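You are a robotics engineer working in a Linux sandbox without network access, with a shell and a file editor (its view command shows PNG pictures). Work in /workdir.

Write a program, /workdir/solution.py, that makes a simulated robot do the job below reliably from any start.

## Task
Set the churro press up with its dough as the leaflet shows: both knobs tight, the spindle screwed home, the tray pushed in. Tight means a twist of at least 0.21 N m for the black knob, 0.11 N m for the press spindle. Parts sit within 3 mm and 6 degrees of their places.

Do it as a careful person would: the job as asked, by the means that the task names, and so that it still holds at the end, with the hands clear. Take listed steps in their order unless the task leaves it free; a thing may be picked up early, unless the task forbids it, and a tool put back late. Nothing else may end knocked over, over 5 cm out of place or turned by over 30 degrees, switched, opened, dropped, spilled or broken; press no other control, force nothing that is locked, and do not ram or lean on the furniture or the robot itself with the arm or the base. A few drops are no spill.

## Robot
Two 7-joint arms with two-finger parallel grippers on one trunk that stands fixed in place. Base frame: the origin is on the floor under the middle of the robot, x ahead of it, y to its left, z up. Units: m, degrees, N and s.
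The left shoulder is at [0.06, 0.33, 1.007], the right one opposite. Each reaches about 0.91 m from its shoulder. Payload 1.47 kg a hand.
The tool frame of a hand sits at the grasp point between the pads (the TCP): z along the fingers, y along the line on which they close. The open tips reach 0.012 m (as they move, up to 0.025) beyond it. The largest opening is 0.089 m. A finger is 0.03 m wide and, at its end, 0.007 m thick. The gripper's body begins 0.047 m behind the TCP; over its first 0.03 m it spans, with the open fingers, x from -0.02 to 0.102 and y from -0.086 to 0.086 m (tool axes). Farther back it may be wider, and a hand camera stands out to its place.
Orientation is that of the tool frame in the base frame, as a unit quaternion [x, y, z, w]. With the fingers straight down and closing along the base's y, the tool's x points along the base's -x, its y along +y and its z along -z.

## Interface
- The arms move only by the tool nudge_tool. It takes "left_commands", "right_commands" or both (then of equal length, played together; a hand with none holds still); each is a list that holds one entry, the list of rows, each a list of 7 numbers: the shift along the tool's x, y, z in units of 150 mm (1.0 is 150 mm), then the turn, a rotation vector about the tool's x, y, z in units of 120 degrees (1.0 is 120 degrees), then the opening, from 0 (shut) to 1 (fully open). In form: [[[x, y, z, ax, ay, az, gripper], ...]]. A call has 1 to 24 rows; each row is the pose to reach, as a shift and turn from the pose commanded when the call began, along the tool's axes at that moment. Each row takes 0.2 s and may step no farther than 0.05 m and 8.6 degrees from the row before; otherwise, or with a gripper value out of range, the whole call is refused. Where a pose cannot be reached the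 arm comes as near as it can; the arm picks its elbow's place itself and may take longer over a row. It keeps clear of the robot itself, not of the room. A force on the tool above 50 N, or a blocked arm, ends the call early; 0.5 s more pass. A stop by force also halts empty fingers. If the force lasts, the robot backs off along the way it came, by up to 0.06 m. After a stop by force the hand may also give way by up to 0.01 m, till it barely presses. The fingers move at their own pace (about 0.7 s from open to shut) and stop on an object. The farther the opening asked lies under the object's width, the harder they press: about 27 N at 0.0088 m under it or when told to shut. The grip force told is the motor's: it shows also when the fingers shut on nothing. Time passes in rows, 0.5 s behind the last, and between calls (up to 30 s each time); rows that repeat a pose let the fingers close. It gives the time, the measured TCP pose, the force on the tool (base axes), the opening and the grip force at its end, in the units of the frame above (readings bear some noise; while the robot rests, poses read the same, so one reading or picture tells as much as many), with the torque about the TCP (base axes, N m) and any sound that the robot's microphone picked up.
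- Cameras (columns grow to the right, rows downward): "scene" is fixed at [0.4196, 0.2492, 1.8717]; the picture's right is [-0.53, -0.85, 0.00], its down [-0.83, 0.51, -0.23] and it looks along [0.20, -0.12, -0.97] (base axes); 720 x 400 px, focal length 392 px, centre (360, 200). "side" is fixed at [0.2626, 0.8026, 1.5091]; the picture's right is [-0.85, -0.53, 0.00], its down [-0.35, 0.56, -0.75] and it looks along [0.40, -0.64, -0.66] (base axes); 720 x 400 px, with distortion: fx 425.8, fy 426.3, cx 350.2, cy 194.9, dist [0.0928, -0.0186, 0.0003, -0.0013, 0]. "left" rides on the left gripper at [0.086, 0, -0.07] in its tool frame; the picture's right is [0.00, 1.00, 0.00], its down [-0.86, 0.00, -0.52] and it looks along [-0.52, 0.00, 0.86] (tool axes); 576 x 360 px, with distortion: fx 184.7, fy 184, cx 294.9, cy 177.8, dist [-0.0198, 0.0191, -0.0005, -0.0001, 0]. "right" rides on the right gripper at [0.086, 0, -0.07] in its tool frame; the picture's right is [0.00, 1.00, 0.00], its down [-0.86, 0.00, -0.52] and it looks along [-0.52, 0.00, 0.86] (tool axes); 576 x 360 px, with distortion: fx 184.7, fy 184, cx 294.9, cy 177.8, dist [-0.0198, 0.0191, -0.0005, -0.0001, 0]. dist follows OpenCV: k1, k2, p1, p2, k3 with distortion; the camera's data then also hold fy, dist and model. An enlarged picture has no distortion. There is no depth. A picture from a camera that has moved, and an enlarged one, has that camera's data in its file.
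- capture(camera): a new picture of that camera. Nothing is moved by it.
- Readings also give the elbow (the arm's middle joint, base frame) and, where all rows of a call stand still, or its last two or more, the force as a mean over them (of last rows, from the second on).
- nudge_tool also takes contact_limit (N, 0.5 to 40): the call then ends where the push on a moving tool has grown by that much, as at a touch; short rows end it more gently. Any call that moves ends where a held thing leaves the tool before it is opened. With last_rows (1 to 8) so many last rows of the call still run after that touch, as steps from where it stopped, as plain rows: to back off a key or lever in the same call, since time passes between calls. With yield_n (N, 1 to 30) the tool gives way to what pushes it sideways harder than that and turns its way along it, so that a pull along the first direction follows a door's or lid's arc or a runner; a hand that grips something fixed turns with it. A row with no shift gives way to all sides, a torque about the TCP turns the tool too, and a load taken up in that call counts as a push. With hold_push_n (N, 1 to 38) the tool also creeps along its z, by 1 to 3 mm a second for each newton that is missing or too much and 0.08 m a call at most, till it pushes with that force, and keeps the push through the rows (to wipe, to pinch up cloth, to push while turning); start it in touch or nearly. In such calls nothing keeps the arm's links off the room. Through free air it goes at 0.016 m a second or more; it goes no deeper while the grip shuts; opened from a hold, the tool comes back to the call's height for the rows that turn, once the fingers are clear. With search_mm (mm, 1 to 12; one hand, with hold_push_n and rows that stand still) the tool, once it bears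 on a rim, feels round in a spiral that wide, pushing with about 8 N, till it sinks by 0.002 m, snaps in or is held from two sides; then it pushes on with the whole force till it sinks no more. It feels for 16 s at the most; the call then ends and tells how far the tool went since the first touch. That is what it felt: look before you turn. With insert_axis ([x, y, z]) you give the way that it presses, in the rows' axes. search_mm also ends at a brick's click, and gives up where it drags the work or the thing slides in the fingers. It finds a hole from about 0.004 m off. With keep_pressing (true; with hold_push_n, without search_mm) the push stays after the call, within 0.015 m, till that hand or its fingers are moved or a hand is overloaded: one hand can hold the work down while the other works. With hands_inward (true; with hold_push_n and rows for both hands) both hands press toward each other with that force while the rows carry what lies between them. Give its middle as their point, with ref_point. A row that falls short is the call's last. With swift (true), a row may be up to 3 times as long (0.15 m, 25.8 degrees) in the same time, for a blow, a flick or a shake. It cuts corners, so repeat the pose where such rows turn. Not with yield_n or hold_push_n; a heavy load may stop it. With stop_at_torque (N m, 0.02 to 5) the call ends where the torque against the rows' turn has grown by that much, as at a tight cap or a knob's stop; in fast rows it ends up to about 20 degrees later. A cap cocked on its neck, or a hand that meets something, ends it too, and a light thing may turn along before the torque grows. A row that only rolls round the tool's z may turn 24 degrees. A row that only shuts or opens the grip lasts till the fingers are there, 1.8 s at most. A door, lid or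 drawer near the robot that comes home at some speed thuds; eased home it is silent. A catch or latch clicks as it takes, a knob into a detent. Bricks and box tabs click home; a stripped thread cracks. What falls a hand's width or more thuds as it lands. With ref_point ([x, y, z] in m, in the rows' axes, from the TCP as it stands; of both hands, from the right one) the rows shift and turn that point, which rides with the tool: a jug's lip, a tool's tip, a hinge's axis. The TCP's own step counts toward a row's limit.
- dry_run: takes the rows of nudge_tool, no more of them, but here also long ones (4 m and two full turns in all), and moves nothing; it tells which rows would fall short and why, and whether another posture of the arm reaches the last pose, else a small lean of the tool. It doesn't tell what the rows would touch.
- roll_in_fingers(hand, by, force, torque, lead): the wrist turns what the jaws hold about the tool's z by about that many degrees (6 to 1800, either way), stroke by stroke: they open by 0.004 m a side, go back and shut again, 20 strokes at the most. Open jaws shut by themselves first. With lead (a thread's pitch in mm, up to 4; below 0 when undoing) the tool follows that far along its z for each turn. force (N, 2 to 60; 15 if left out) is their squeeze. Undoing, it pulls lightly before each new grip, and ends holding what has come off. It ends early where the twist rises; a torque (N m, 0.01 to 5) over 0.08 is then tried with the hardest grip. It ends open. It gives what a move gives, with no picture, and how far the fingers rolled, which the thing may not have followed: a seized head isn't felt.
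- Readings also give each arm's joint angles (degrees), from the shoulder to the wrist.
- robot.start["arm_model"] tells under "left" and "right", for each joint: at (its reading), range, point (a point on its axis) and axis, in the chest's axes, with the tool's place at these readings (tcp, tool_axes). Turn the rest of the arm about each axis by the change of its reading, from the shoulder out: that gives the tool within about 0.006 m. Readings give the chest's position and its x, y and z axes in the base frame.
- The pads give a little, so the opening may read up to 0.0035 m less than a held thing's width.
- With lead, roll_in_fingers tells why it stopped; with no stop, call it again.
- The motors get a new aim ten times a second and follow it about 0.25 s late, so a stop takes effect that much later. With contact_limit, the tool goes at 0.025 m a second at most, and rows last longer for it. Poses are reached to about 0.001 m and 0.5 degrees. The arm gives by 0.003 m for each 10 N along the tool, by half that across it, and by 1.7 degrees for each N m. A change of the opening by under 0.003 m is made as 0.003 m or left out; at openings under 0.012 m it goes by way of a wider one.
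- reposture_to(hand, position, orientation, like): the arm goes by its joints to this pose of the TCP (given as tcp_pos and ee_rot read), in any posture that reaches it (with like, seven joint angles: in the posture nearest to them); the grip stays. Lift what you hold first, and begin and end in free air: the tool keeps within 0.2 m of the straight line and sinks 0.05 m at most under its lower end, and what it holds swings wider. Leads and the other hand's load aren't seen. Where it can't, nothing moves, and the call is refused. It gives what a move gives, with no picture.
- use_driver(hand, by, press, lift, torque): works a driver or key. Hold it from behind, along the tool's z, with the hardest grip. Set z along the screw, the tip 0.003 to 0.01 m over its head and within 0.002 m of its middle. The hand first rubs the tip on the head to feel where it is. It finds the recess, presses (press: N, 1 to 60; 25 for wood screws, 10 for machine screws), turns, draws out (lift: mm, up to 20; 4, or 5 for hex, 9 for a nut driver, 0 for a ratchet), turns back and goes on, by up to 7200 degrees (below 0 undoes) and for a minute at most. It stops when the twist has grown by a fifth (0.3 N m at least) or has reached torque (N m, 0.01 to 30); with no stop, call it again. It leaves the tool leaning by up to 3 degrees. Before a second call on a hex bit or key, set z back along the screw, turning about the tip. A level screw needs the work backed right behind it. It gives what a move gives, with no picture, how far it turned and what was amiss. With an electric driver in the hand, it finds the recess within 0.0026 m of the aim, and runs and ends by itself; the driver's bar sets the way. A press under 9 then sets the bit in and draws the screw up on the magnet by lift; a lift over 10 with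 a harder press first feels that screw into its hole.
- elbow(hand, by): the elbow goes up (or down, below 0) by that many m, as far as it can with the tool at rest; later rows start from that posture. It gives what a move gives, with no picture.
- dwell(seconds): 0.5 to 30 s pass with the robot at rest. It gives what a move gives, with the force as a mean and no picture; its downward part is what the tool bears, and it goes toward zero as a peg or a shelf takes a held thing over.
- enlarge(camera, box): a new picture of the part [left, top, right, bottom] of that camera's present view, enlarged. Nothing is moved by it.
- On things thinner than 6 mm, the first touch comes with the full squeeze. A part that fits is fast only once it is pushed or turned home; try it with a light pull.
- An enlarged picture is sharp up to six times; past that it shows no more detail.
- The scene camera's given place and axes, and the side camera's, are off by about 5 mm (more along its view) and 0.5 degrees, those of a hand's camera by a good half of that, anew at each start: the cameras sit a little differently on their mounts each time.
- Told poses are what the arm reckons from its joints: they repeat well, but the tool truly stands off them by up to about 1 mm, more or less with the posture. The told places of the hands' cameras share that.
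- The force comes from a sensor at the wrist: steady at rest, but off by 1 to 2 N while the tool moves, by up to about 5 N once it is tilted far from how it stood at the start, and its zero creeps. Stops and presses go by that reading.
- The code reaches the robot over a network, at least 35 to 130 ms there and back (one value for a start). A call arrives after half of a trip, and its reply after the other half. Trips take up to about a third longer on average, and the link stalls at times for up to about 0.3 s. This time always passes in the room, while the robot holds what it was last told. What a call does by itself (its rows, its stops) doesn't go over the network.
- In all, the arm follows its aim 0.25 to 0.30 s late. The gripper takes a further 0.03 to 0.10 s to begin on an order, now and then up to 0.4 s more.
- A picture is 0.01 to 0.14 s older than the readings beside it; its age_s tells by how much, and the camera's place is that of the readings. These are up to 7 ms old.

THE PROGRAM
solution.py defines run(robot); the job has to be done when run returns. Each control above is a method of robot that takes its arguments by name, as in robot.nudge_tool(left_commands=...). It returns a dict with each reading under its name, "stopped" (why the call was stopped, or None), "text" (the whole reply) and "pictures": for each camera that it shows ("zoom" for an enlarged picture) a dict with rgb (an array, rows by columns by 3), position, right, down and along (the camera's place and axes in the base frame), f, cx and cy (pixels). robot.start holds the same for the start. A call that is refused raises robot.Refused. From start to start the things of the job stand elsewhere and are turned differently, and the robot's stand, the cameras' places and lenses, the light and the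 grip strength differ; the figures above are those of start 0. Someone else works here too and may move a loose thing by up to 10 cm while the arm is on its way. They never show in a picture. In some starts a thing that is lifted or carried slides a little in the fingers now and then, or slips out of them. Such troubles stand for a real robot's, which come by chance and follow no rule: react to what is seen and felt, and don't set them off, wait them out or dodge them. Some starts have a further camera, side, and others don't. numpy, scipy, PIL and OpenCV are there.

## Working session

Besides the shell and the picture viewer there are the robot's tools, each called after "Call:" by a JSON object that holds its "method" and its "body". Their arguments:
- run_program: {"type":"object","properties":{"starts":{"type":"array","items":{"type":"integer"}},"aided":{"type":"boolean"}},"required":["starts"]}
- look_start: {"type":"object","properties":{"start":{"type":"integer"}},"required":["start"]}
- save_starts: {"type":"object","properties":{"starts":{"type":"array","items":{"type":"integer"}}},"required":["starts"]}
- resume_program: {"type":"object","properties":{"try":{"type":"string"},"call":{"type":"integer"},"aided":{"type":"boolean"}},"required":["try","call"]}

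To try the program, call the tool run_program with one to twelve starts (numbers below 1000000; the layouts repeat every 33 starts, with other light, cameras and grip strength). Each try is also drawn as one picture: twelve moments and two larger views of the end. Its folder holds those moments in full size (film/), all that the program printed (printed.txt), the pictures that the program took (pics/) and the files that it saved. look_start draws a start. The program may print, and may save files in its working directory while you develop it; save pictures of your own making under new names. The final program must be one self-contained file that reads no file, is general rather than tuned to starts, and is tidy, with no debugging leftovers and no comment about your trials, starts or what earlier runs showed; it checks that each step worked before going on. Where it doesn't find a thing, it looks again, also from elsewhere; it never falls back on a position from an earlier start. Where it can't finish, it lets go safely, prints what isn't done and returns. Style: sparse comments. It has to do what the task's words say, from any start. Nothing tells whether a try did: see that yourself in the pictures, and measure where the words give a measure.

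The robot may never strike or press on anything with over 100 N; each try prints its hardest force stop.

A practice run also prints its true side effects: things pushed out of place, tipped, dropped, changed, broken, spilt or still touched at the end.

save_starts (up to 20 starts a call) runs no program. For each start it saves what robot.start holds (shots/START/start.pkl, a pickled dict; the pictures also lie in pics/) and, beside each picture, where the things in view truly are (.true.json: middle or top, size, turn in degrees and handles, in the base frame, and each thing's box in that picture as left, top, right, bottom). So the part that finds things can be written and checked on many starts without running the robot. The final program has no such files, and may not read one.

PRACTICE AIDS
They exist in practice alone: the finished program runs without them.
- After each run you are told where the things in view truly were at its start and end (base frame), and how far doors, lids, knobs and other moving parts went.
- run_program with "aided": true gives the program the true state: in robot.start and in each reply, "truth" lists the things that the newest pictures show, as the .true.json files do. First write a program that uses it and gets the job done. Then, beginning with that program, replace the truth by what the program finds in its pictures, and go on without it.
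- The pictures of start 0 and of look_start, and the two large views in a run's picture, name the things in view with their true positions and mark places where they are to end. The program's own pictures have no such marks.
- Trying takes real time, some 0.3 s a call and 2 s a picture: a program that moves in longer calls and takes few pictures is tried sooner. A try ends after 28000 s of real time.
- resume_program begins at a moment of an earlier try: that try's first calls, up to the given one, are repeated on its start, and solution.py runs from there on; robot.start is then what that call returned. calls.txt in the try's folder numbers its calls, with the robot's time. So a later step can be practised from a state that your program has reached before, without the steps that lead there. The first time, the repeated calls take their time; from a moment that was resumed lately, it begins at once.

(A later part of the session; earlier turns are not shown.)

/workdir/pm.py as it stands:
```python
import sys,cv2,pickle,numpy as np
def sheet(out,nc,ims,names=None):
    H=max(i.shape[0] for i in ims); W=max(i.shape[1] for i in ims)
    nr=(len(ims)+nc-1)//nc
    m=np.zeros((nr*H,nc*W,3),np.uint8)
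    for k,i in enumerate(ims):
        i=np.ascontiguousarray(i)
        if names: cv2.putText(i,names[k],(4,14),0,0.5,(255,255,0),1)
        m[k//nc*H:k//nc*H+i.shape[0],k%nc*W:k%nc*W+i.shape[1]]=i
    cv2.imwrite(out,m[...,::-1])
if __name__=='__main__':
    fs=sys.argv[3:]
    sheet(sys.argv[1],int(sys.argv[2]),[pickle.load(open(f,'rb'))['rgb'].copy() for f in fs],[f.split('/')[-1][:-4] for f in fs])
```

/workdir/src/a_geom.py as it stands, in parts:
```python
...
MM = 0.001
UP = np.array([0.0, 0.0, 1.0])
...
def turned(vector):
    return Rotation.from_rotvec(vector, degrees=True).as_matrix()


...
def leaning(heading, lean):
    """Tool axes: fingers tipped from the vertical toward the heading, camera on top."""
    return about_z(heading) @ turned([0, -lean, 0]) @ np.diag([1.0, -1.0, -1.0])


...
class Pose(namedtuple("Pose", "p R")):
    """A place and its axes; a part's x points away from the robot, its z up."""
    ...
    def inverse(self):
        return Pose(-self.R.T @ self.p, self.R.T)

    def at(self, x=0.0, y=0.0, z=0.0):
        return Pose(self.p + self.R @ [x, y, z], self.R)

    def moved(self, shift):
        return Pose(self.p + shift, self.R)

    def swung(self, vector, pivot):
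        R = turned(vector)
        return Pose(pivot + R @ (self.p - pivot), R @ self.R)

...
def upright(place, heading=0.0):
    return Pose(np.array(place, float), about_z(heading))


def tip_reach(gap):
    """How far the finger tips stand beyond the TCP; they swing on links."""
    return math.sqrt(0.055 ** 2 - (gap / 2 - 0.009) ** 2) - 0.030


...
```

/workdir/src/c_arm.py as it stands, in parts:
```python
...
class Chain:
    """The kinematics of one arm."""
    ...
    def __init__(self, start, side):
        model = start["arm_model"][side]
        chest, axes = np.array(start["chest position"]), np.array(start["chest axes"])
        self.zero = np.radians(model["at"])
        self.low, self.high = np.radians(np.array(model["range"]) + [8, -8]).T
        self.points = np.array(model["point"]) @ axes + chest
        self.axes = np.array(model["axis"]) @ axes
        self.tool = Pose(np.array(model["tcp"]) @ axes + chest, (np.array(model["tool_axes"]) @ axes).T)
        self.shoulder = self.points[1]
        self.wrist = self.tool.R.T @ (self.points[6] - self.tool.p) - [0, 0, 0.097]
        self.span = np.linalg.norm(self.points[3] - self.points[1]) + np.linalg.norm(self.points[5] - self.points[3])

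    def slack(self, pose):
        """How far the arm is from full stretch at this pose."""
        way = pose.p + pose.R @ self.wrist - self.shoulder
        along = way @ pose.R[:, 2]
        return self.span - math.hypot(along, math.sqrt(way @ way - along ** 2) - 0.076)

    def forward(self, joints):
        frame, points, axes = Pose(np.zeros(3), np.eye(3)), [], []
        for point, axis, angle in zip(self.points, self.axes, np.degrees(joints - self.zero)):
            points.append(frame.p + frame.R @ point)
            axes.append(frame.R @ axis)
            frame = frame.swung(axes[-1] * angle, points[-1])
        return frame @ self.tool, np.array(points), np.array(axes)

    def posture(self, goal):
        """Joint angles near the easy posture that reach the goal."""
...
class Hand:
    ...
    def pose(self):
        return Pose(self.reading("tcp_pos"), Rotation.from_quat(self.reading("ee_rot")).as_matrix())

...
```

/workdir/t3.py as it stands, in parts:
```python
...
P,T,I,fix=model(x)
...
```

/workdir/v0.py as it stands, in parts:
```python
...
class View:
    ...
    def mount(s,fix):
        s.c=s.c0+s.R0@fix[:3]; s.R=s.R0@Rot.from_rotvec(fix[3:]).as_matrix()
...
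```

View /tmp/m.png

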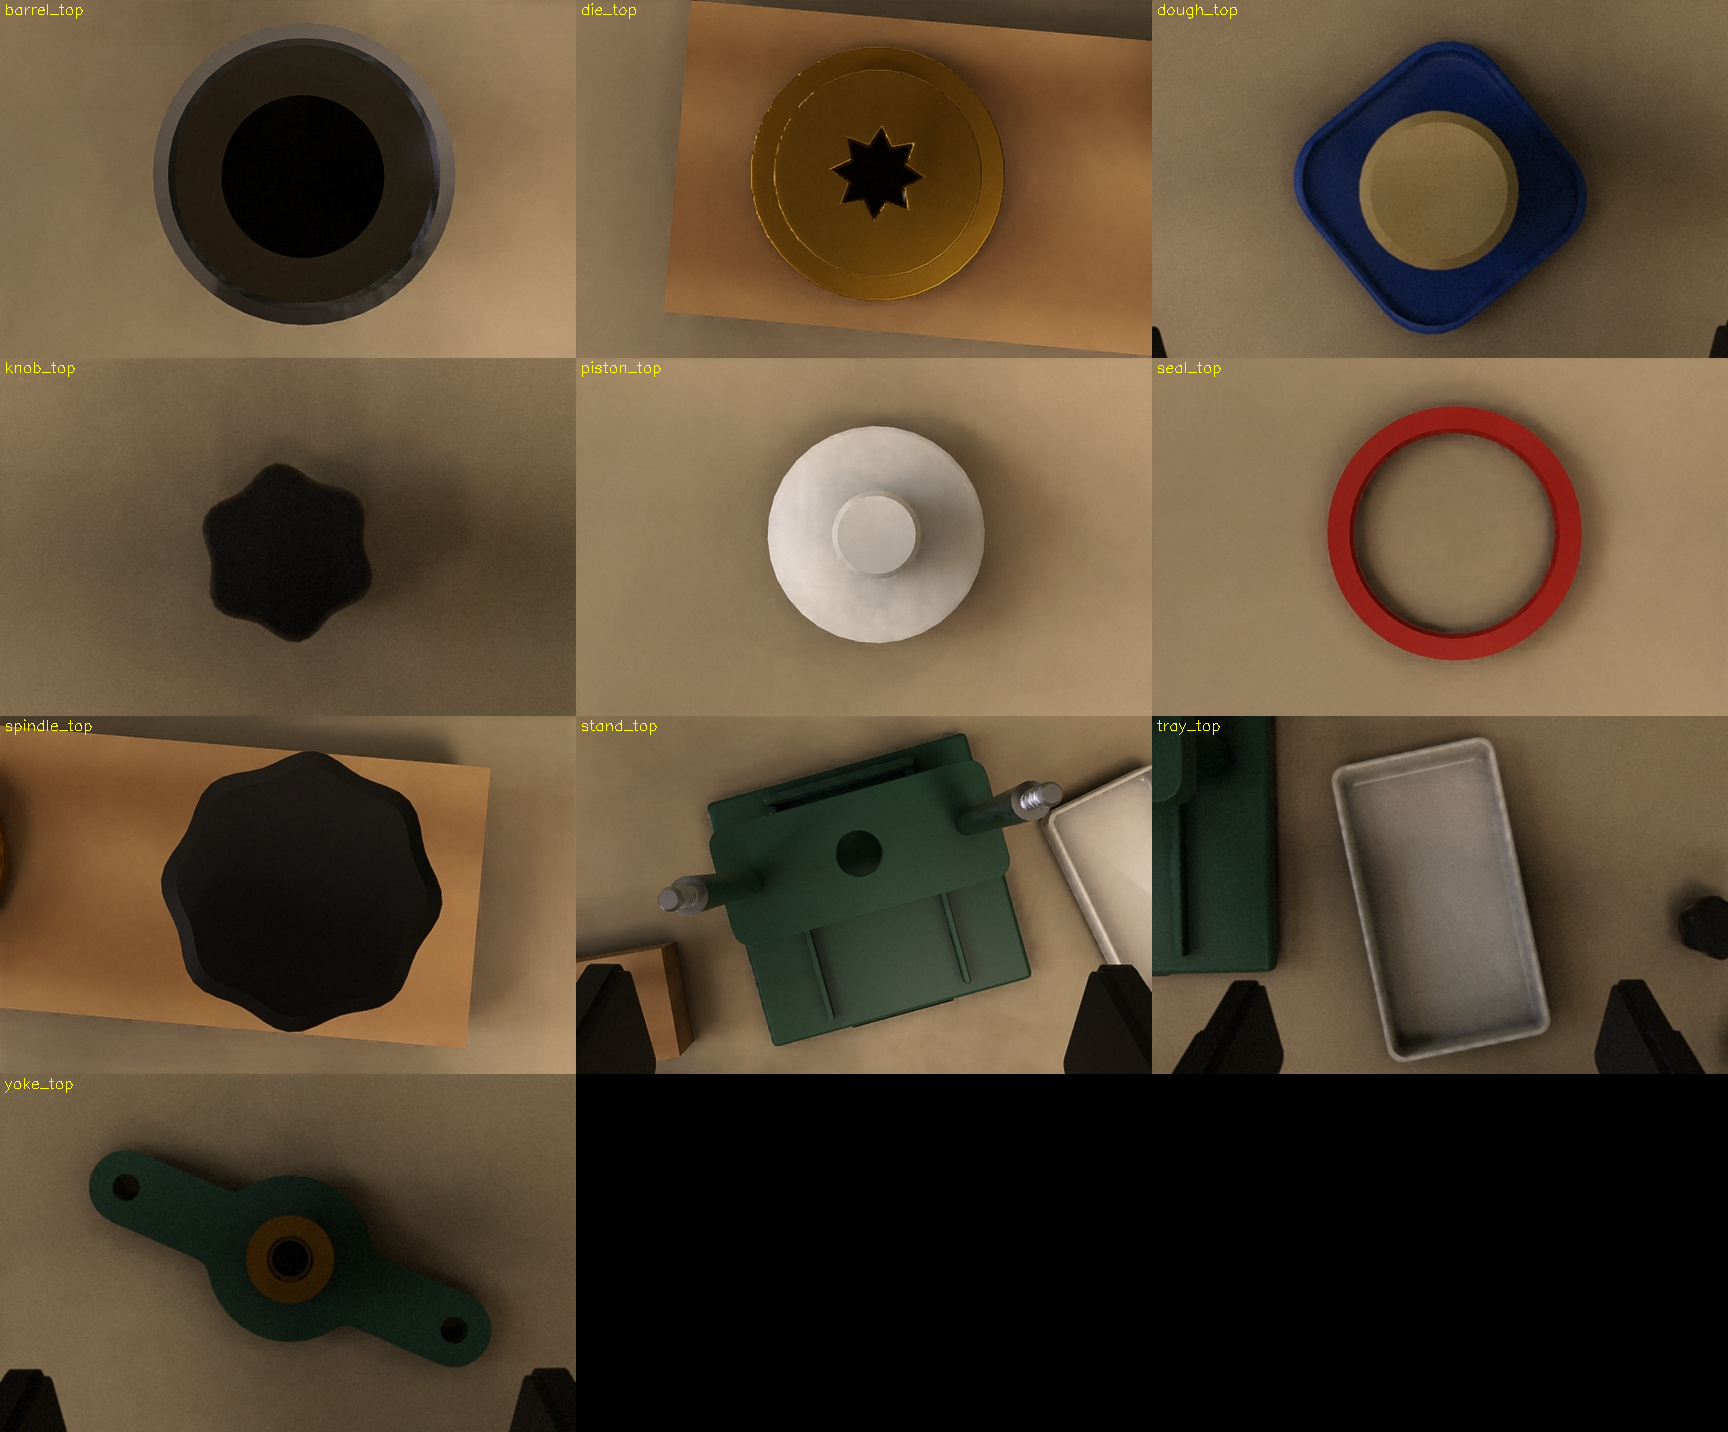

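View /tmp/m2.png

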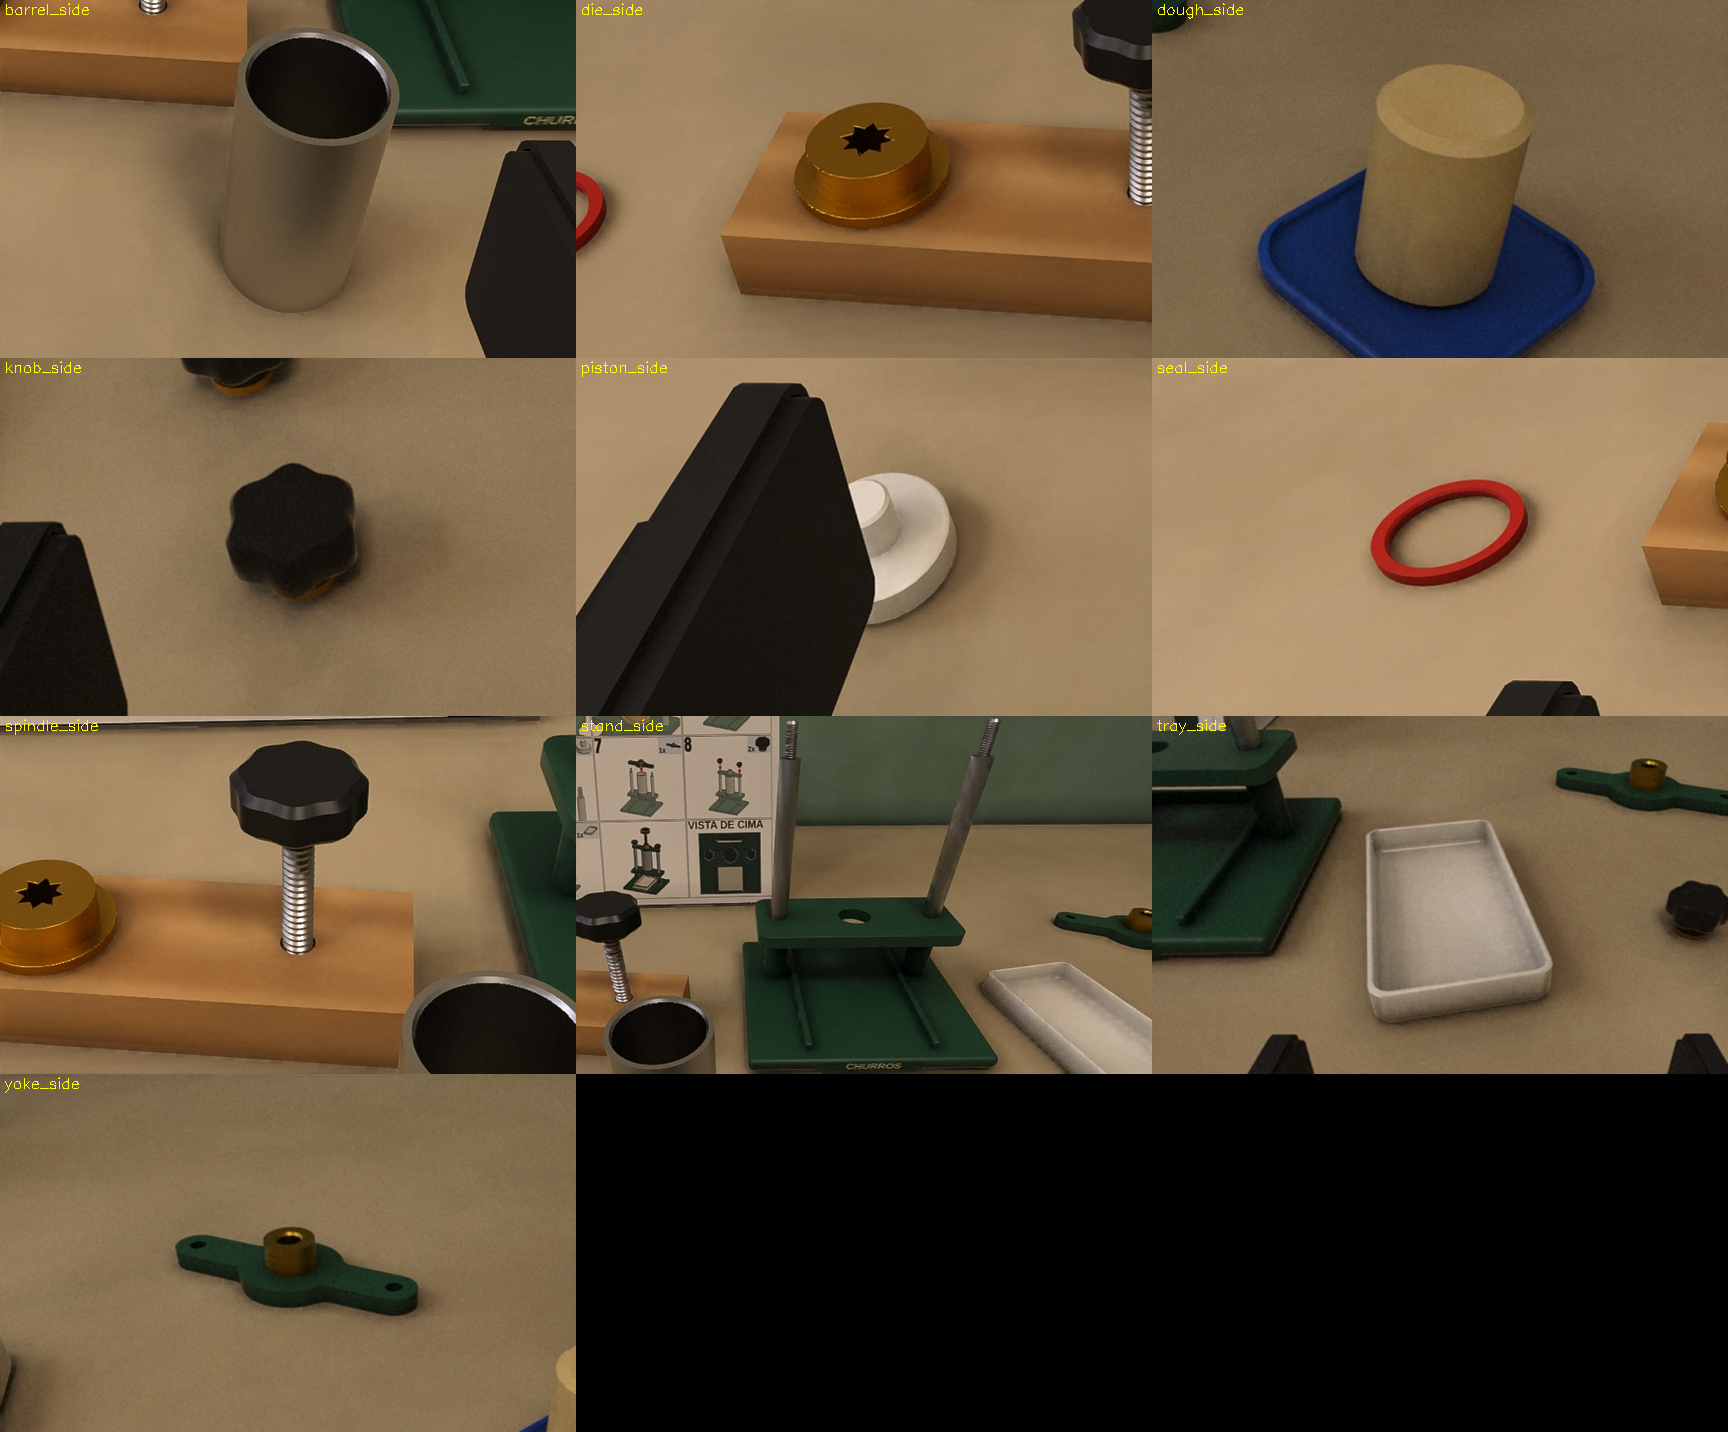

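```bash
cd /workdir && cat > /tmp/s2.py <<'E'
import pickle,numpy as np
exec(open('/workdir/src/a_geom.py').read()); exec(open('/workdir/src/c_arm.py').read())
st=pickle.load(open('shots/0/start.pkl','rb'))
np.set_printoptions(precision=3,suppress=True)
c=Chain(st,'left')
print(st['arm_model']['left']['range'])
print((c.points-c.tool.p)@c.tool.R); print(c.axes@c.tool.R); print(c.wrist,c.span,c.shoulder)
print(c.points); print(c.axes)
for p,h,l in(((0.695,0.135,0.966),-20,31),((0.75,0.1,0.96),-20,0),((0.75,0.1,0.96),-20,20),((0.8,0.1,0.96),-20,20),((0.85,0.1,0.96),-20,20),((0.85,0.1,0.96),20,30)):
    g=Pose(np.array(p),leaning(h,l)); q=c.posture(g); P,pts,_=c.forward(np.radians(q))
    print(p,h,l,round(c.slack(g),3),q.round(),np.linalg.norm(P.p-g.p).round(4), c.span-np.linalg.norm(pts[5]-pts[1]))
E
python3 /tmp/s2.py; cat t3.py | head -60
```

```text
[[-175.0, 175.0], [-116.0, 118.0], [-175.0, 175.0], [-3.0, 181.0], [-175.0, 175.0], [-95.0, 178.0], [-175.0, 175.0]]
[[ 0.345  0.106  0.097]
 [ 0.345  0.106  0.097]
 [ 0.438  0.174 -0.173]
 [ 0.393  0.157 -0.193]
 [ 0.07   0.03  -0.247]
 [ 0.07   0.03  -0.247]
 [ 0.     0.    -0.15 ]]
[[-0.001 -0.     1.   ]
 [-0.59   0.808 -0.   ]
 [-0.318 -0.232  0.919]
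 [-0.381  0.919  0.1  ]
 [ 0.919  0.388 -0.066]
 [-0.389  0.921  0.   ]
 [-0.     0.    -1.   ]]
[ 0.     0.    -0.247] 0.6487754939277504 [0.06  0.33  1.007]
[[ 0.06   0.33   1.007]
 [ 0.06   0.33   1.007]
 [-0.033  0.398  1.277]
 [ 0.013  0.381  1.296]
 [ 0.335  0.253  1.351]
 [ 0.335  0.253  1.351]
 [ 0.405  0.223  1.253]]
[[ 0.     0.    -1.   ]
 [ 0.591  0.806  0.   ]
 [ 0.316 -0.232 -0.92 ]
 [ 0.382  0.919 -0.1  ]
 [-0.919  0.39   0.067]
 [ 0.39   0.921 -0.   ]
 [ 0.001 -0.     1.   ]]
(0.695, 0.135, 0.966) -20 31 0.159 [  9.  19.   9. 105.  -2.  25.  -2.] 0.0 0.1586336516271406
(0.75, 0.1, 0.96) -20 0 -0.032 [18. 65.  1. 19. -1. 95. -1.] 0.0276 0.0003034871771402381
(0.75, 0.1, 0.96) -20 20 0.056 [15. 38.  6. 71. -4. 51.  0.] 0.0 0.05552502565102024
(0.8, 0.1, 0.96) -20 20 0.01 [16. 55.  4. 43. -2. 63. -2.] 0.0 0.009513931047135493
(0.85, 0.1, 0.96) -20 20 -0.037 [16. 71.  2. 14. -1. 74. -4.] 0.0346 0.0019199952063961856
(0.85, 0.1, 0.96) 20 30 -0.022 [ 24.  71. -16.  18.  -4.  68.  42.] 0.0207 0.0006581924217482493
from v0 import *
from pm import sheet
L=lambda n: pickle.load(open(f'runs/006_start0/{n}.pkl','rb'))
names=[f's{k}_{t}' for k in range(6) for t in('all','m','l','r','f')]
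V=[View(L(n)) for n in names]
D=dict(x=730,y=121.5,yaw=-89,fx=-3,fy=0,fz=0,ax=0,ay=0,az=0,bx=90,b0=-110,b1=60,bz=10,sx=80,sy=34,sz=68,hr=12.5,px=60,pr=3.2,pz=200,qr=6,qz=180,rz_=18,r0=44,r1=48,ry=-100)
keys=list(D); x=np.array([D[k] for k in keys],float)
def model(x):
    d=dict(zip(keys,x))
    parts=rect(-d['bx'],d['bx'],d['b0'],d['b1'],d['bz'],6)+rect(-d['sx'],d['sx'],-d['sy'],d['sy'],d['sz'],10)+[circ(0,0,d['sz'],d['hr'])]
    for s in(-1,1): parts+=[circ(s*d['px'],0,d['pz'],d['pr'],24),circ(s*d['px'],0,d['qz'],d['qr'],24)]
    for s in(-1,1): parts+=rect(*sorted([s*d['r0'],s*d['r1']]),d['ry'],-45,d['rz_'],0.5,10)[1::2]
    P=np.vstack([p for p,t in parts])/1000;T=np.vstack([t for p,t in parts]); I=np.concatenate([[i]*len(p) for i,(p,t) in enumerate(parts)])
    R=rz(d['yaw']); fix=np.r_[d['fx'],d['fy'],d['fz'],0,0,0]/1000; fix[3:]=np.radians([d['ax'],d['ay'],d['az']])
    return P@R.T+[d['x']/1000,d['y']/1000,0.74],T@R.T,I,fix
for it,r in enumerate([4,3,2,1.5,1,.8,.6,.6]):
    P,T,I,fix=model(x); obs=[]
    for v in V:
        v.mount(fix); sc=v.f/np.linalg.norm(P.mean(0)-v.c)/1000
        e,n,ok,g=v.edges(P,T,max(2,r*sc))
        out=np.cross(T,[0,0,1.]); ok&=(I>=4)|(np.einsum('ij,ij->i',out,v.c-P)<0)
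        ok&=(I<13)|(np.einsum('ij,ij->i',out,v.c-P)<0)
        obs.append((e,n,ok))
    def res(y):
        P,T,I,fix=model(y); o=[]
        for v,(e,n,ok) in zip(V,obs):
            v.mount(fix); o.append(((v.px(P[ok])-e[ok])*n[ok]).sum(1))
        w=np.ones(len(y))*(30 if it<2 else 0.3); w[:9]=0.01; w[keys.index('pz')]=100
        return np.r_[np.concatenate(o),(y-[D[k] for k in keys])*w]
    s=least_squares(res,x,loss='cauchy',f_scale=0.7); x=s.x
    print(np.median(abs(s.fun)).round(2),{k:float(round(a,2)) for k,a in zip(keys,x)})
P,T,I,fix=model(x)
sheet('pics/a.png',3,[draw(V[i],P) for i in(0,1,2,15,16,17,25,26,27,4,19,23)])
```

```bash
cd /workdir && python3 - <<'E'
s=open('src/c_arm.py').read()
s=s.replace("""        self.wrist = self.tool.R.T @ (self.points[6] - self.tool.p) - [0, 0, 0.097]
""","""        self.wrist = self.tool.R.T @ (self.points[5] - self.tool.p)
""")
s=s.replace("""        way = pose.p + pose.R @ self.wrist - self.shoulder
        along = way @ pose.R[:, 2]
        return self.span - math.hypot(along, math.sqrt(way @ way - along ** 2) - 0.076)
""","""        x, y, z = pose.R.T @ (self.shoulder - pose.p)
        return self.span - math.hypot(z - self.wrist[2], math.hypot(x, y) - math.hypot(*self.wrist[:2]))
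""")
open('src/c_arm.py','w').write(s)
E
cat > src/b_shapes.py <<'E'
# ---------------------------------------------------------------- shapes

ALWAYS, FAR, NEAR = 0, 1, -1


class Solid(namedtuple("Solid", "low high long wide round x y wall", defaults=(0, 0, 1e3))):
    """An upright box with rounded corners, by its half sizes; hollow if it has a wall."""

    def distance(self, x, y):
        u, v = abs(x - self.x) - self.long + self.round, abs(y - self.y) - self.wide + self.round
        return np.hypot(np.maximum(u, 0), np.maximum(v, 0)) + np.minimum(np.maximum(u, v), 0) - self.round

    def hides(self, points, eye):
        way = eye - points
        with np.errstate(divide="ignore", invalid="ignore"):
            first, last = np.sort(np.clip((np.array([[self.low + 0.3], [self.high - 0.3]]) - points[:, 2])
                                          / way[:, 2], 0, 1), axis=0)
            nearest = (([self.x, self.y] - points[:, :2]) * way[:, :2]).sum(1) / (way[:, :2] ** 2).sum(1)
        shares = np.vstack([np.linspace(first, last, 9), np.clip(nearest, first, last)])
        distance = self.distance(points[:, 0] + shares * way[:, 0], points[:, 1] + shares * way[:, 1])
        return (last > first) & (distance.min(0) < -0.3) & (distance.max(0) > 0.3 - self.wall)


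def cylinder(low, high, radius, x=0, y=0, bore=-1e3):
    return Solid(low, high, radius, radius, radius, x, y, radius - bore)


def edge(points, tangents, rule):
    return np.c_[points, tangents / np.linalg.norm(tangents, axis=1)[:, None], np.full(len(points), rule)]


def ring(z, radius, rule=ALWAYS, x=0, y=0, lobes=0, swell=0.0, arc=(0, 360), count=48):
    a = np.radians(np.linspace(*arc, count, endpoint=False) + (arc[1] - arc[0]) / count / 2)
    r, rise = radius + swell * np.cos(lobes * a), -swell * lobes * np.sin(lobes * a)
    c, s = np.cos(a), np.sin(a)
    return edge(np.c_[x + r * c, y + r * s, z + 0 * a], np.c_[rise * c - r * s, rise * s + r * c, 0 * a], rule)


def line(start, end, rule=ALWAYS, count=16):
    start, way = np.array(start, float), np.subtract(end, start)
    return edge(start + np.outer((np.arange(count) + 0.5) / count, way), np.tile(way, (count, 1)), rule)


def frame(z, long, wide, corner, rule=ALWAYS, x=0, count=20):
    a, b = long - corner, wide - corner
    ends = [(x - a, -wide, x + a, -wide), (x + long, -b, x + long, b),
            (x + a, wide, x - a, wide), (x - long, b, x - long, -b)]
    return np.vstack([line((x0, y0, z), (x1, y1, z), rule, count) for x0, y0, x1, y1 in ends])


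class Shape:
    """A part as the camera sees it; the first `face` solids give its patch of colour from above."""

    def __init__(self, name, colour, solids, edges, face=1, period=0, columns=()):
        self.name, self.colour, self.period, self.columns = name, colour, period, columns
        self.solids, self.face, self.edges = solids, solids[:face], np.vstack(edges)
        self.height = max(s.high for s in solids) * MM
        self.size = 2 * max(max(abs(s.x) + s.long, abs(s.y) + s.wide) for s in solids) * MM

    def outline(self, eye):
        """The edges that show from this place in the part's own frame."""
        walls = np.cross(self.edges[:, 3:6], UP)
        found = [self.edges[self.edges[:, 6] * ((eye - self.edges[:, :3]) * walls).sum(1) <= 0]]
        for c in self.columns:
            dx, dy = eye[0] - c.x, eye[1] - c.y
            if math.hypot(dx, dy) > 1.2 * c.round:
                for sign in (-1, 1):
                    a = math.atan2(dy, dx) + sign * math.acos(c.round / math.hypot(dx, dy))
                    x, y = c.x + c.round * math.cos(a), c.y + c.round * math.sin(a)
                    found.append(line((x, y, c.low), (x, y, c.high), count=12))
        found = np.vstack(found)
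        return found[~self.hides(found[:, :3], eye)]

    def hides(self, points, eye):
        return np.any([s.hides(points, eye) for s in self.solids], axis=0)


SHELF, SHOULDER, STUD_TOP, POST = 70, 181, 200, 62
POSTS = [cylinder(SHELF, SHOULDER, 7, y=y) for y in (POST, -POST)]
STAND = Shape(
    "stand", "green",
    [Solid(0, 12, 85, 90, 4, x=-25), Solid(58, SHELF, 34, 80, 8), *POSTS,
     *(cylinder(SHOULDER, STUD_TOP - 1, 4, y=y) for y in (POST, -POST))],
    [frame(11.4, 84.6, 89.6, 6, FAR, x=-25), frame(SHELF - 0.3, 34, 80, 10), ring(SHELF, 13, count=32),
     *(ring(STUD_TOP, 3, y=y, count=12) for y in (POST, -POST)),
     *(ring(STUD_TOP - 1, 4, FAR, y=y, count=16) for y in (POST, -POST))],
    period=360, columns=POSTS)
BLOCK = Shape("parts block", "orange", [Solid(0, 30, 35, 95, 0)], [frame(30, 35, 95, 2)], period=180)
DIE = Shape(
    "die", "brass", [cylinder(16, 20, 28), cylinder(20, 34, 21.5), cylinder(0, 16, 12)],
    [ring(20, 28), ring(16, 28, NEAR), ring(34, 21.5)])
SEAL = Shape(
    "seal", "red", [cylinder(0, 5, 27.5, bore=22.75)],
    [ring(5, 27.5, FAR), ring(0, 27.5, NEAR), ring(5, 22.75, NEAR), ring(0, 22.75, FAR)])
BARREL = Shape(
    "barrel", "black", [cylinder(99, 100, 22.5), cylinder(0, 100, 25.5)],
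    [ring(100, 25.5), ring(100, 23), ring(0, 25.5, NEAR)], columns=[cylinder(10, 95, 25.5)])
DISH = Shape("dish", "blue", [Solid(0, 7, 40, 40, 16)], [frame(7, 40, 40, 16, FAR)], period=90)
DOUGH = Shape(
    "dough", "cream", [cylinder(0, 55, 20), cylinder(55, 58, 17)],
    [ring(55, 20), ring(58, 17), ring(0, 20, NEAR)], columns=[cylinder(3, 52, 20)])
PISTON = Shape(
    "piston", "white", [cylinder(0, 12, 21.2), cylinder(12, 29, 8)],
    [ring(12, 21.2, FAR), ring(0, 21.2, NEAR), ring(30, 7, count=24)])
YOKE = Shape(
    "yoke", "green", [Solid(0, 10, 13, 75, 13), cylinder(0, 10, 28.7, bore=14), cylinder(10, 26, 14)],
    [ring(26, 14, count=32), ring(26, 7.5, count=16),
     *(ring(10, 4.7, y=y, count=20) for y in (POST, -POST)),
     *(e for z, rule in ((10, FAR), (0, NEAR)) for s in (1, -1) for e in (
         ring(z, 28.7, rule, arc=(35 + 90 * s, 145 + 90 * s), count=16),
         ring(z, 13, rule, y=POST * s, arc=(90 - 90 * s, 270 - 90 * s), count=16),
         line((13, 45 * s - 15, z), (13, 45 * s + 15, z), rule, 8),
         line((-13, 45 * s + 15, z), (-13, 45 * s - 15, z), rule, 8)))],
    face=2, period=180)
KNOB = Shape(
    "knob", "black", [cylinder(9, 22, 14.2), cylinder(0, 9, 9)],
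    [ring(21.5, 14.6, FAR, lobes=6, swell=1.1, count=72), ring(11, 14.6, NEAR, lobes=6, swell=1.1, count=72)],
    period=60)
SPINDLE = Shape(
    "spindle", "black", [cylinder(87, 103, 22.5), cylinder(0, 87, 6)],
    [ring(102, 23, FAR, lobes=8, swell=0.9, count=96), ring(89, 23, NEAR, lobes=8, swell=0.9, count=96)],
    period=45, columns=[cylinder(28, 80, 6)])
TRAY = Shape(
    "tray", "white", [Solid(0, 2, 75, 41, 8), Solid(0, 20, 75, 41, 8, wall=2.5)],
    [frame(19.5, 75, 41, 8, FAR), frame(19.5, 72.5, 38.5, 6, NEAR)], period=180)


def fingers(gap):
    """The fingers and their links, in the tool's frame."""
    half, tip = gap / 2 / MM, tip_reach(gap) / MM
    return [s for side in (1, -1) for s in (Solid(-50, tip + 1, 16.5, 7, 0, y=side * (half + 6)),
                                            Solid(-80, tip - 25, 18, 22, 0, y=side * (half + 22)))]


E
cat > src/b_view.py <<'E'
# ---------------------------------------------------------------- seeing

class View:
    """A picture, with the tool's pose and opening if a hand took it."""

    def __init__(self, picture, mount=np.zeros(6), tool=None, gap=None):
        self.picture, self.mount, self.tool, self.gap = picture, mount, tool, gap
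        self.told = Pose(np.array(picture["position"], float),
                         np.array([picture["right"], picture["down"], picture["along"]], float).T)
        self.eye = self.mounted(mount)
        self.f, self.centre = picture["f"], np.array([picture["cx"], picture["cy"]]) - 0.5
        self.tone = cv2.GaussianBlur(np.sqrt(picture["rgb"].astype(np.float32) + 4), (0, 0), 0.9)
        self.grain = float(np.median(np.linalg.norm(self.tone[:, 1:] - self.tone[:, :-1], axis=2)))

    def mounted(self, mount):
        return self.told @ Pose(mount[:3] * MM, turned(mount[3:]))

    def project(self, points, eye=None):
        p, R = eye or self.eye
        local = (points - p) @ R
        return local[..., :2] / np.maximum(local[..., 2:], 0.01) * self.f + self.centre

    def scale(self, points):
        """Pixels to the mm."""
        return self.f * MM / np.maximum((points - self.eye.p) @ self.eye.R[:, 2], 0.01)

    def sample(self, image, pixels):
        flat = pixels.reshape(len(pixels), -1, 2).astype(np.float32)
        values = cv2.remap(image, flat, None, cv2.INTER_LINEAR, borderMode=cv2.BORDER_CONSTANT)
        return values.reshape(pixels.shape[:-1] + image.shape[2:])

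    def holds(self, pixels, margin=3.0):
        return np.all((pixels > margin) & (pixels < np.array(self.tone.shape[1::-1]) - 1 - margin), axis=-1)

    def outline(self, shape, pose, others=()):
        """Points of the part's edges that are in plain sight (part's frame), and their normals in the picture."""
        edges = shape.outline(pose.R.T @ (self.eye.p - pose.p) / MM)
        points = pose.p + edges[:, :3] @ pose.R.T * MM
        pixels = self.project(points)
        seen = self.holds(pixels)
        screens = [(other.solids, place) for other, place in others]
        for solids, (p, R) in screens + ([(fingers(self.gap), self.tool)] if self.tool else []):
            for solid in solids:
                seen &= ~solid.hides((points - p) @ R / MM, (self.eye.p - p) @ R / MM)
        along = self.project(points + edges[:, 3:6] @ pose.R.T * 0.1 * MM) - pixels
        normals = along[:, ::-1] * [1, -1] / (np.linalg.norm(along, axis=1)[:, None] + 1e-9)
        return edges[seen, :3] * MM, normals[seen]

    def edges_near(self, pixels, normals, reach):
        """For each pixel the offset of the clearest edge along its normal, and whether there is one."""
        steps = np.arange(-math.ceil(reach) - 1, math.ceil(reach) + 1.1, 0.5)
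        track = pixels[:, None] + normals[:, None] * steps[:, None]
        sideways = (normals[:, ::-1] * [1, -1])[:, None]
        profile = sum(self.sample(self.tone, track + sideways * k) for k in (-1.5, 0, 1.5)) / 3
        slope, steps = np.linalg.norm(profile[:, 2:] - profile[:, :-2], axis=2), steps[2:-2]
        before, here, after = slope[:, :-2], slope[:, 1:-1], slope[:, 2:]
        peaks = (here >= before) & (here >= after) & (here > 2.5 * self.grain + 0.02)
        pick = np.arange(len(pixels)), np.argmax(peaks * np.sqrt(here) * np.exp(-0.5 * (steps / reach) ** 2), axis=1)
        bend = np.minimum(before[pick] - 2 * here[pick] + after[pick], -1e-9)
        offsets = steps[pick[1]] + np.clip(0.25 * (before[pick] - after[pick]) / bend, -0.25, 0.25)
        return offsets, peaks[pick] & self.holds(pixels, reach + 2)

    def sweep(self, shape, pose, reach, turn=0.0, others=()):
        """The level shift and turn of the pose at which its edges match the picture best."""
        step = reach / 12
        blur = max(0.6, 0.5 * step / MM * float(self.scale(pose.at(z=shape.height).p)))
        tone = cv2.GaussianBlur(self.tone, (0, 0), blur)
        gx, gy = (cv2.Sobel(tone, cv2.CV_32F, *d, scale=math.hypot(blur, 1) / 8) for d in ((1, 0), (0, 1)))
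        xx, yy, xy = (gx * gx).sum(2), (gy * gy).sum(2), (gx * gy).sum(2)
        weight = 1 / (xx + yy + (3 * self.grain + 0.06) ** 2)
        field = np.dstack([(xx - yy) * weight, 2 * xy * weight])
        grid = np.mgrid[-12:13, -12:13, 0:1].reshape(3, -1).T * step
        angles = np.linspace(-turn, turn, 1 + 2 * math.ceil(math.radians(turn) * shape.size / 2 / max(step, MM)))
        best = -1.0, pose
        for angle in angles:
            trial = pose.swung(UP * angle, pose.p)
            points, n = self.outline(shape, trial, others)
            if len(points) < 12:
                continue
            match = self.sample(field, self.project(trial.p + points @ trial.R.T + grid[:, None]))
            scores = np.maximum(match[..., 0] * (n[:, 0] ** 2 - n[:, 1] ** 2)
                                + match[..., 1] * 2 * n[:, 0] * n[:, 1], 0) ** 2
            scores = scores.mean(1)
            if scores.max() > best[0]:
                best = scores.max(), trial.moved(grid[scores.argmax()])
        return best[1]


Fit = namedtuple("Fit", "pose match mount")
LEVEL = (20, 20, 0, 0, 0, 20)


def refine(views, shape, pose, doubt=LEVEL, others=(), mount_doubt=(0,) * 6, reaches=(1.5, 1.0, 0.7, 0.5)):
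    """Fits a part's pose to its edges. A doubt is in mm along and degrees about the part's axes."""
    doubt = np.r_[doubt, mount_doubt].astype(float)
    doubt[5] *= shape.period > 0
    free, values, match = np.flatnonzero(doubt), np.zeros(12), 0.0
    middle = Pose(UP * shape.height, np.eye(3))

    def posed(v):
        return pose @ middle @ Pose(v[:3] * MM, turned(v[3:6])) @ middle.inverse()

    def misses(v):
        p, R = posed(v)
        return np.concatenate([((view.project(p + points @ R.T, view.mounted(view.mount + v[6:])) - found) * n).sum(1)
                               for view, points, found, n in marks])

    for reach in reaches:
        marks, count, now = [], 0, posed(values)
        for view in views:
            view.eye = view.mounted(view.mount + values[6:])
            points, normals = view.outline(shape, now, others)
            if len(points):
                pixels = view.project(now.p + points @ now.R.T)
                scale = float(np.median(view.scale(now.p + points @ now.R.T)))
                offsets, clear = view.edges_near(pixels, normals, max(1.5, reach * scale))
                marks.append((view, points[clear], (pixels + normals * offsets[:, None])[clear],
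                              normals[clear] / max(0.6, 0.2 * scale)))
                count += len(points)
        if sum(len(m[1]) for m in marks) < 12:
            return Fit(pose, 0.0, views[0].mount)
        error = misses(values)
        J = np.column_stack([misses(values + 0.01 * np.eye(12)[i]) - error for i in free]) / 0.01
        change, prior = np.zeros(len(free)), 10 / doubt[free] ** 2
        for softness in max(1.0, 2 * reach) ** np.linspace(1, 0, 8):
            weight = 1 / (1 + ((error + J @ change) / softness) ** 2) ** 2
            change = -np.linalg.solve(J.T * weight @ J + np.diag(prior), J.T * weight @ error + prior * values[free])
        values[free] += change
        match = float(np.sum(abs(error + J @ change) < 1.5)) / max(count, 30)
    return Fit(posed(values), match, views[0].mount + values[6:])


E
cat > dev.py <<'E'
import pickle,sys,glob,os
for f in ('a_geom','b_shapes','b_view','c_arm'): exec(open(f'/workdir/src/{f}.py').read())
from pm import sheet
np.set_printoptions(precision=2,suppress=True,linewidth=160)
def draw(v,items,k=1):
    im=cv2.resize(v.picture['rgb'],None,fx=k,fy=k,interpolation=cv2.INTER_CUBIC)
    im=(255*(im/255.)**0.7).astype(np.uint8)
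    for i,(sh,po) in enumerate(items):
        P,n=v.outline(sh,po,[x for j,x in enumerate(items) if j!=i])
        for u in v.project(po.p+P@po.R.T): cv2.circle(im,tuple(int(a) for a in np.round(((u+.5)*k-.5)*16)),12,(255,0,255),-1,cv2.LINE_AA,4)
    return im
def mk(d,mount=np.zeros(6)):
    return View(d['picture'],mount,Pose(*d['tool']) if d.get('tool') is not None else None,d.get('gap'))
STARTS=[0,2,4,6,9,11,12,14,16,19,21,22]
def load(s): return pickle.load(open(f'/workdir/runs/008_start{s}/views.pkl','rb'))
E
cat > /tmp/s3.py <<'E'
import sys,time; sys.path.insert(0,'/workdir')
from dev import *
ims=[]
for s in STARTS:
    d=load(s); st=d['truth']['press stand'][0]; S=upright([*st['centre'][:2],0.74],st['yaw']+90).at(0.025)
    for h in('left','right'):
        V=[mk(d[f'{h}_c{i}_{t}']) for i in range(4) for t in('all','top')]
        t0=time.time()
        p=V[0].sweep(STAND,S.moved([0.004,-0.003,0]),0.012,4)
        F=refine(V,STAND,p,(20,20,5,0,0,20),mount_doubt=(3,3,4,.4,.4,.4),reaches=(5,4,3,2,1.5,1,.7,.5,.5))
        print(s,h,(F.pose.p-S.p)/MM,round(F.pose.heading-S.heading,2),round(F.match,2),F.mount,round(time.time()-t0,1),round(V[0].grain,3))
        if s==4: ims+=[draw(v,[(STAND,F.pose)]) for v in V]
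sheet('/tmp/m.png',3,ims[:6]+ims[8:14])
E
python3 /tmp/s3.py
```

```text
0 left [-0.12 -0.8  -0.04] -0.31 0.83 [-0.19  0.69  3.1  -0.08 -0.43  0.1 ] 0.3 0.05
0 right [-1.59  1.07 -0.4 ] 0.14 0.79 [ 0.95 -1.6  -5.06  0.05 -0.34 -0.07] 0.3 0.08
2 left [ 0.74  0.18 -0.52] -0.0 0.88 [ 2.98  4.61 -0.05 -0.15  0.29  0.09] 0.3 0.038
2 right [-1.36 -0.84  0.06] -0.01 0.8 [-0.39  0.05  0.52 -0.    0.17  0.27] 0.3 0.035
4 left [-0.08 -0.21  0.05] -0.07 0.8 [-0.47 -0.18 -1.91  0.02  0.32  0.42] 0.3 0.038
4 right [-0.19 -1.7   0.23] 0.49 0.79 [-0.28  2.22 -1.2   0.02 -0.29 -0.15] 0.3 0.048
6 left [-0.52 -0.55  0.67] -0.12 0.84 [-1.93  1.66 -1.49 -0.21  0.2   0.08] 0.3 0.035
6 right [0.61 0.62 0.33] -0.02 0.85 [-0.45  1.81  6.32  0.12 -0.35  0.04] 0.3 0.067
9 left [-2.59 -1.89  0.01] -0.71 0.72 [-2.56 -0.51  2.27 -0.22 -0.24  0.36] 0.3 0.042
9 right [-0.47  0.2  -0.82] -0.44 0.82 [-1.94  1.36 -1.5   0.21  0.08  0.29] 0.3 0.083
11 left [-1.78 -0.75  1.02] -0.29 0.86 [-2.    2.76 -0.68  0.06 -0.07  0.06] 0.3 0.065
11 right [0.76 1.14 3.75] -0.17 0.8 [ 0.27 -2.41 -3.68  0.1   0.2  -0.02] 0.3 0.05
12 left [-0.84  2.52  0.38] -0.97 0.63 [ 0.21  5.84 -7.65 -0.08 -0.13  0.55] 0.3 0.087
12 right [-1.12 -0.05 -0.52] -0.09 0.8 [-1.84 -3.15  1.8  -0.01 -0.37 -0.65] 0.3 0.044
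14 left [-0.28  0.05  0.14] -0.65 0.81 [ 0.75  1.73 -1.98 -0.05  0.3   0.35] 0.3 0.055
14 right [-1.02 -2.11 -0.71] -0.44 0.79 [-2.42 -0.24  2.83 -0.11  0.29  0.04] 0.3 0.07
16 left [-1.31  0.72  0.54] 0.38 0.86 [ 0.91  0.69  0.    0.02 -0.02 -0.18] 0.3 0.069
16 right [ 1.5  -1.32 -1.37] -0.03 0.77 [0.4  2.15 9.51 0.12 0.05 0.15] 0.3 0.069
19 left [-1.95 -0.33 -0.88] -0.19 0.86 [ 1.1  -3.35  1.62  0.    0.01  0.05] 0.3 0.06
19 right [1.7  0.62 0.18] -0.38 0.77 [-0.08  0.2  -4.37  0.17 -0.17  0.64] 0.3 0.063
21 left [-0.03 -0.   -0.43] -0.14 0.85 [ 1.63  0.88  1.8  -0.05  0.04  0.16] 0.3 0.064
21 right [ 0.7  -0.9   0.09] -0.14 0.79 [ 2.03 -0.81  0.76 -0.39  0.08  0.26] 0.3 0.055
22 left [ 0.62 -0.52 -0.31] -0.24 0.88 [-0.87  2.46 -0.23  0.28 -0.21  0.11] 0.3 0.049
22 right [ 0.08 -1.25  0.19] -0.36 0.85 [-1.55 -0.84  1.03  0.09  0.27 -0.04] 0.3 0.057
```

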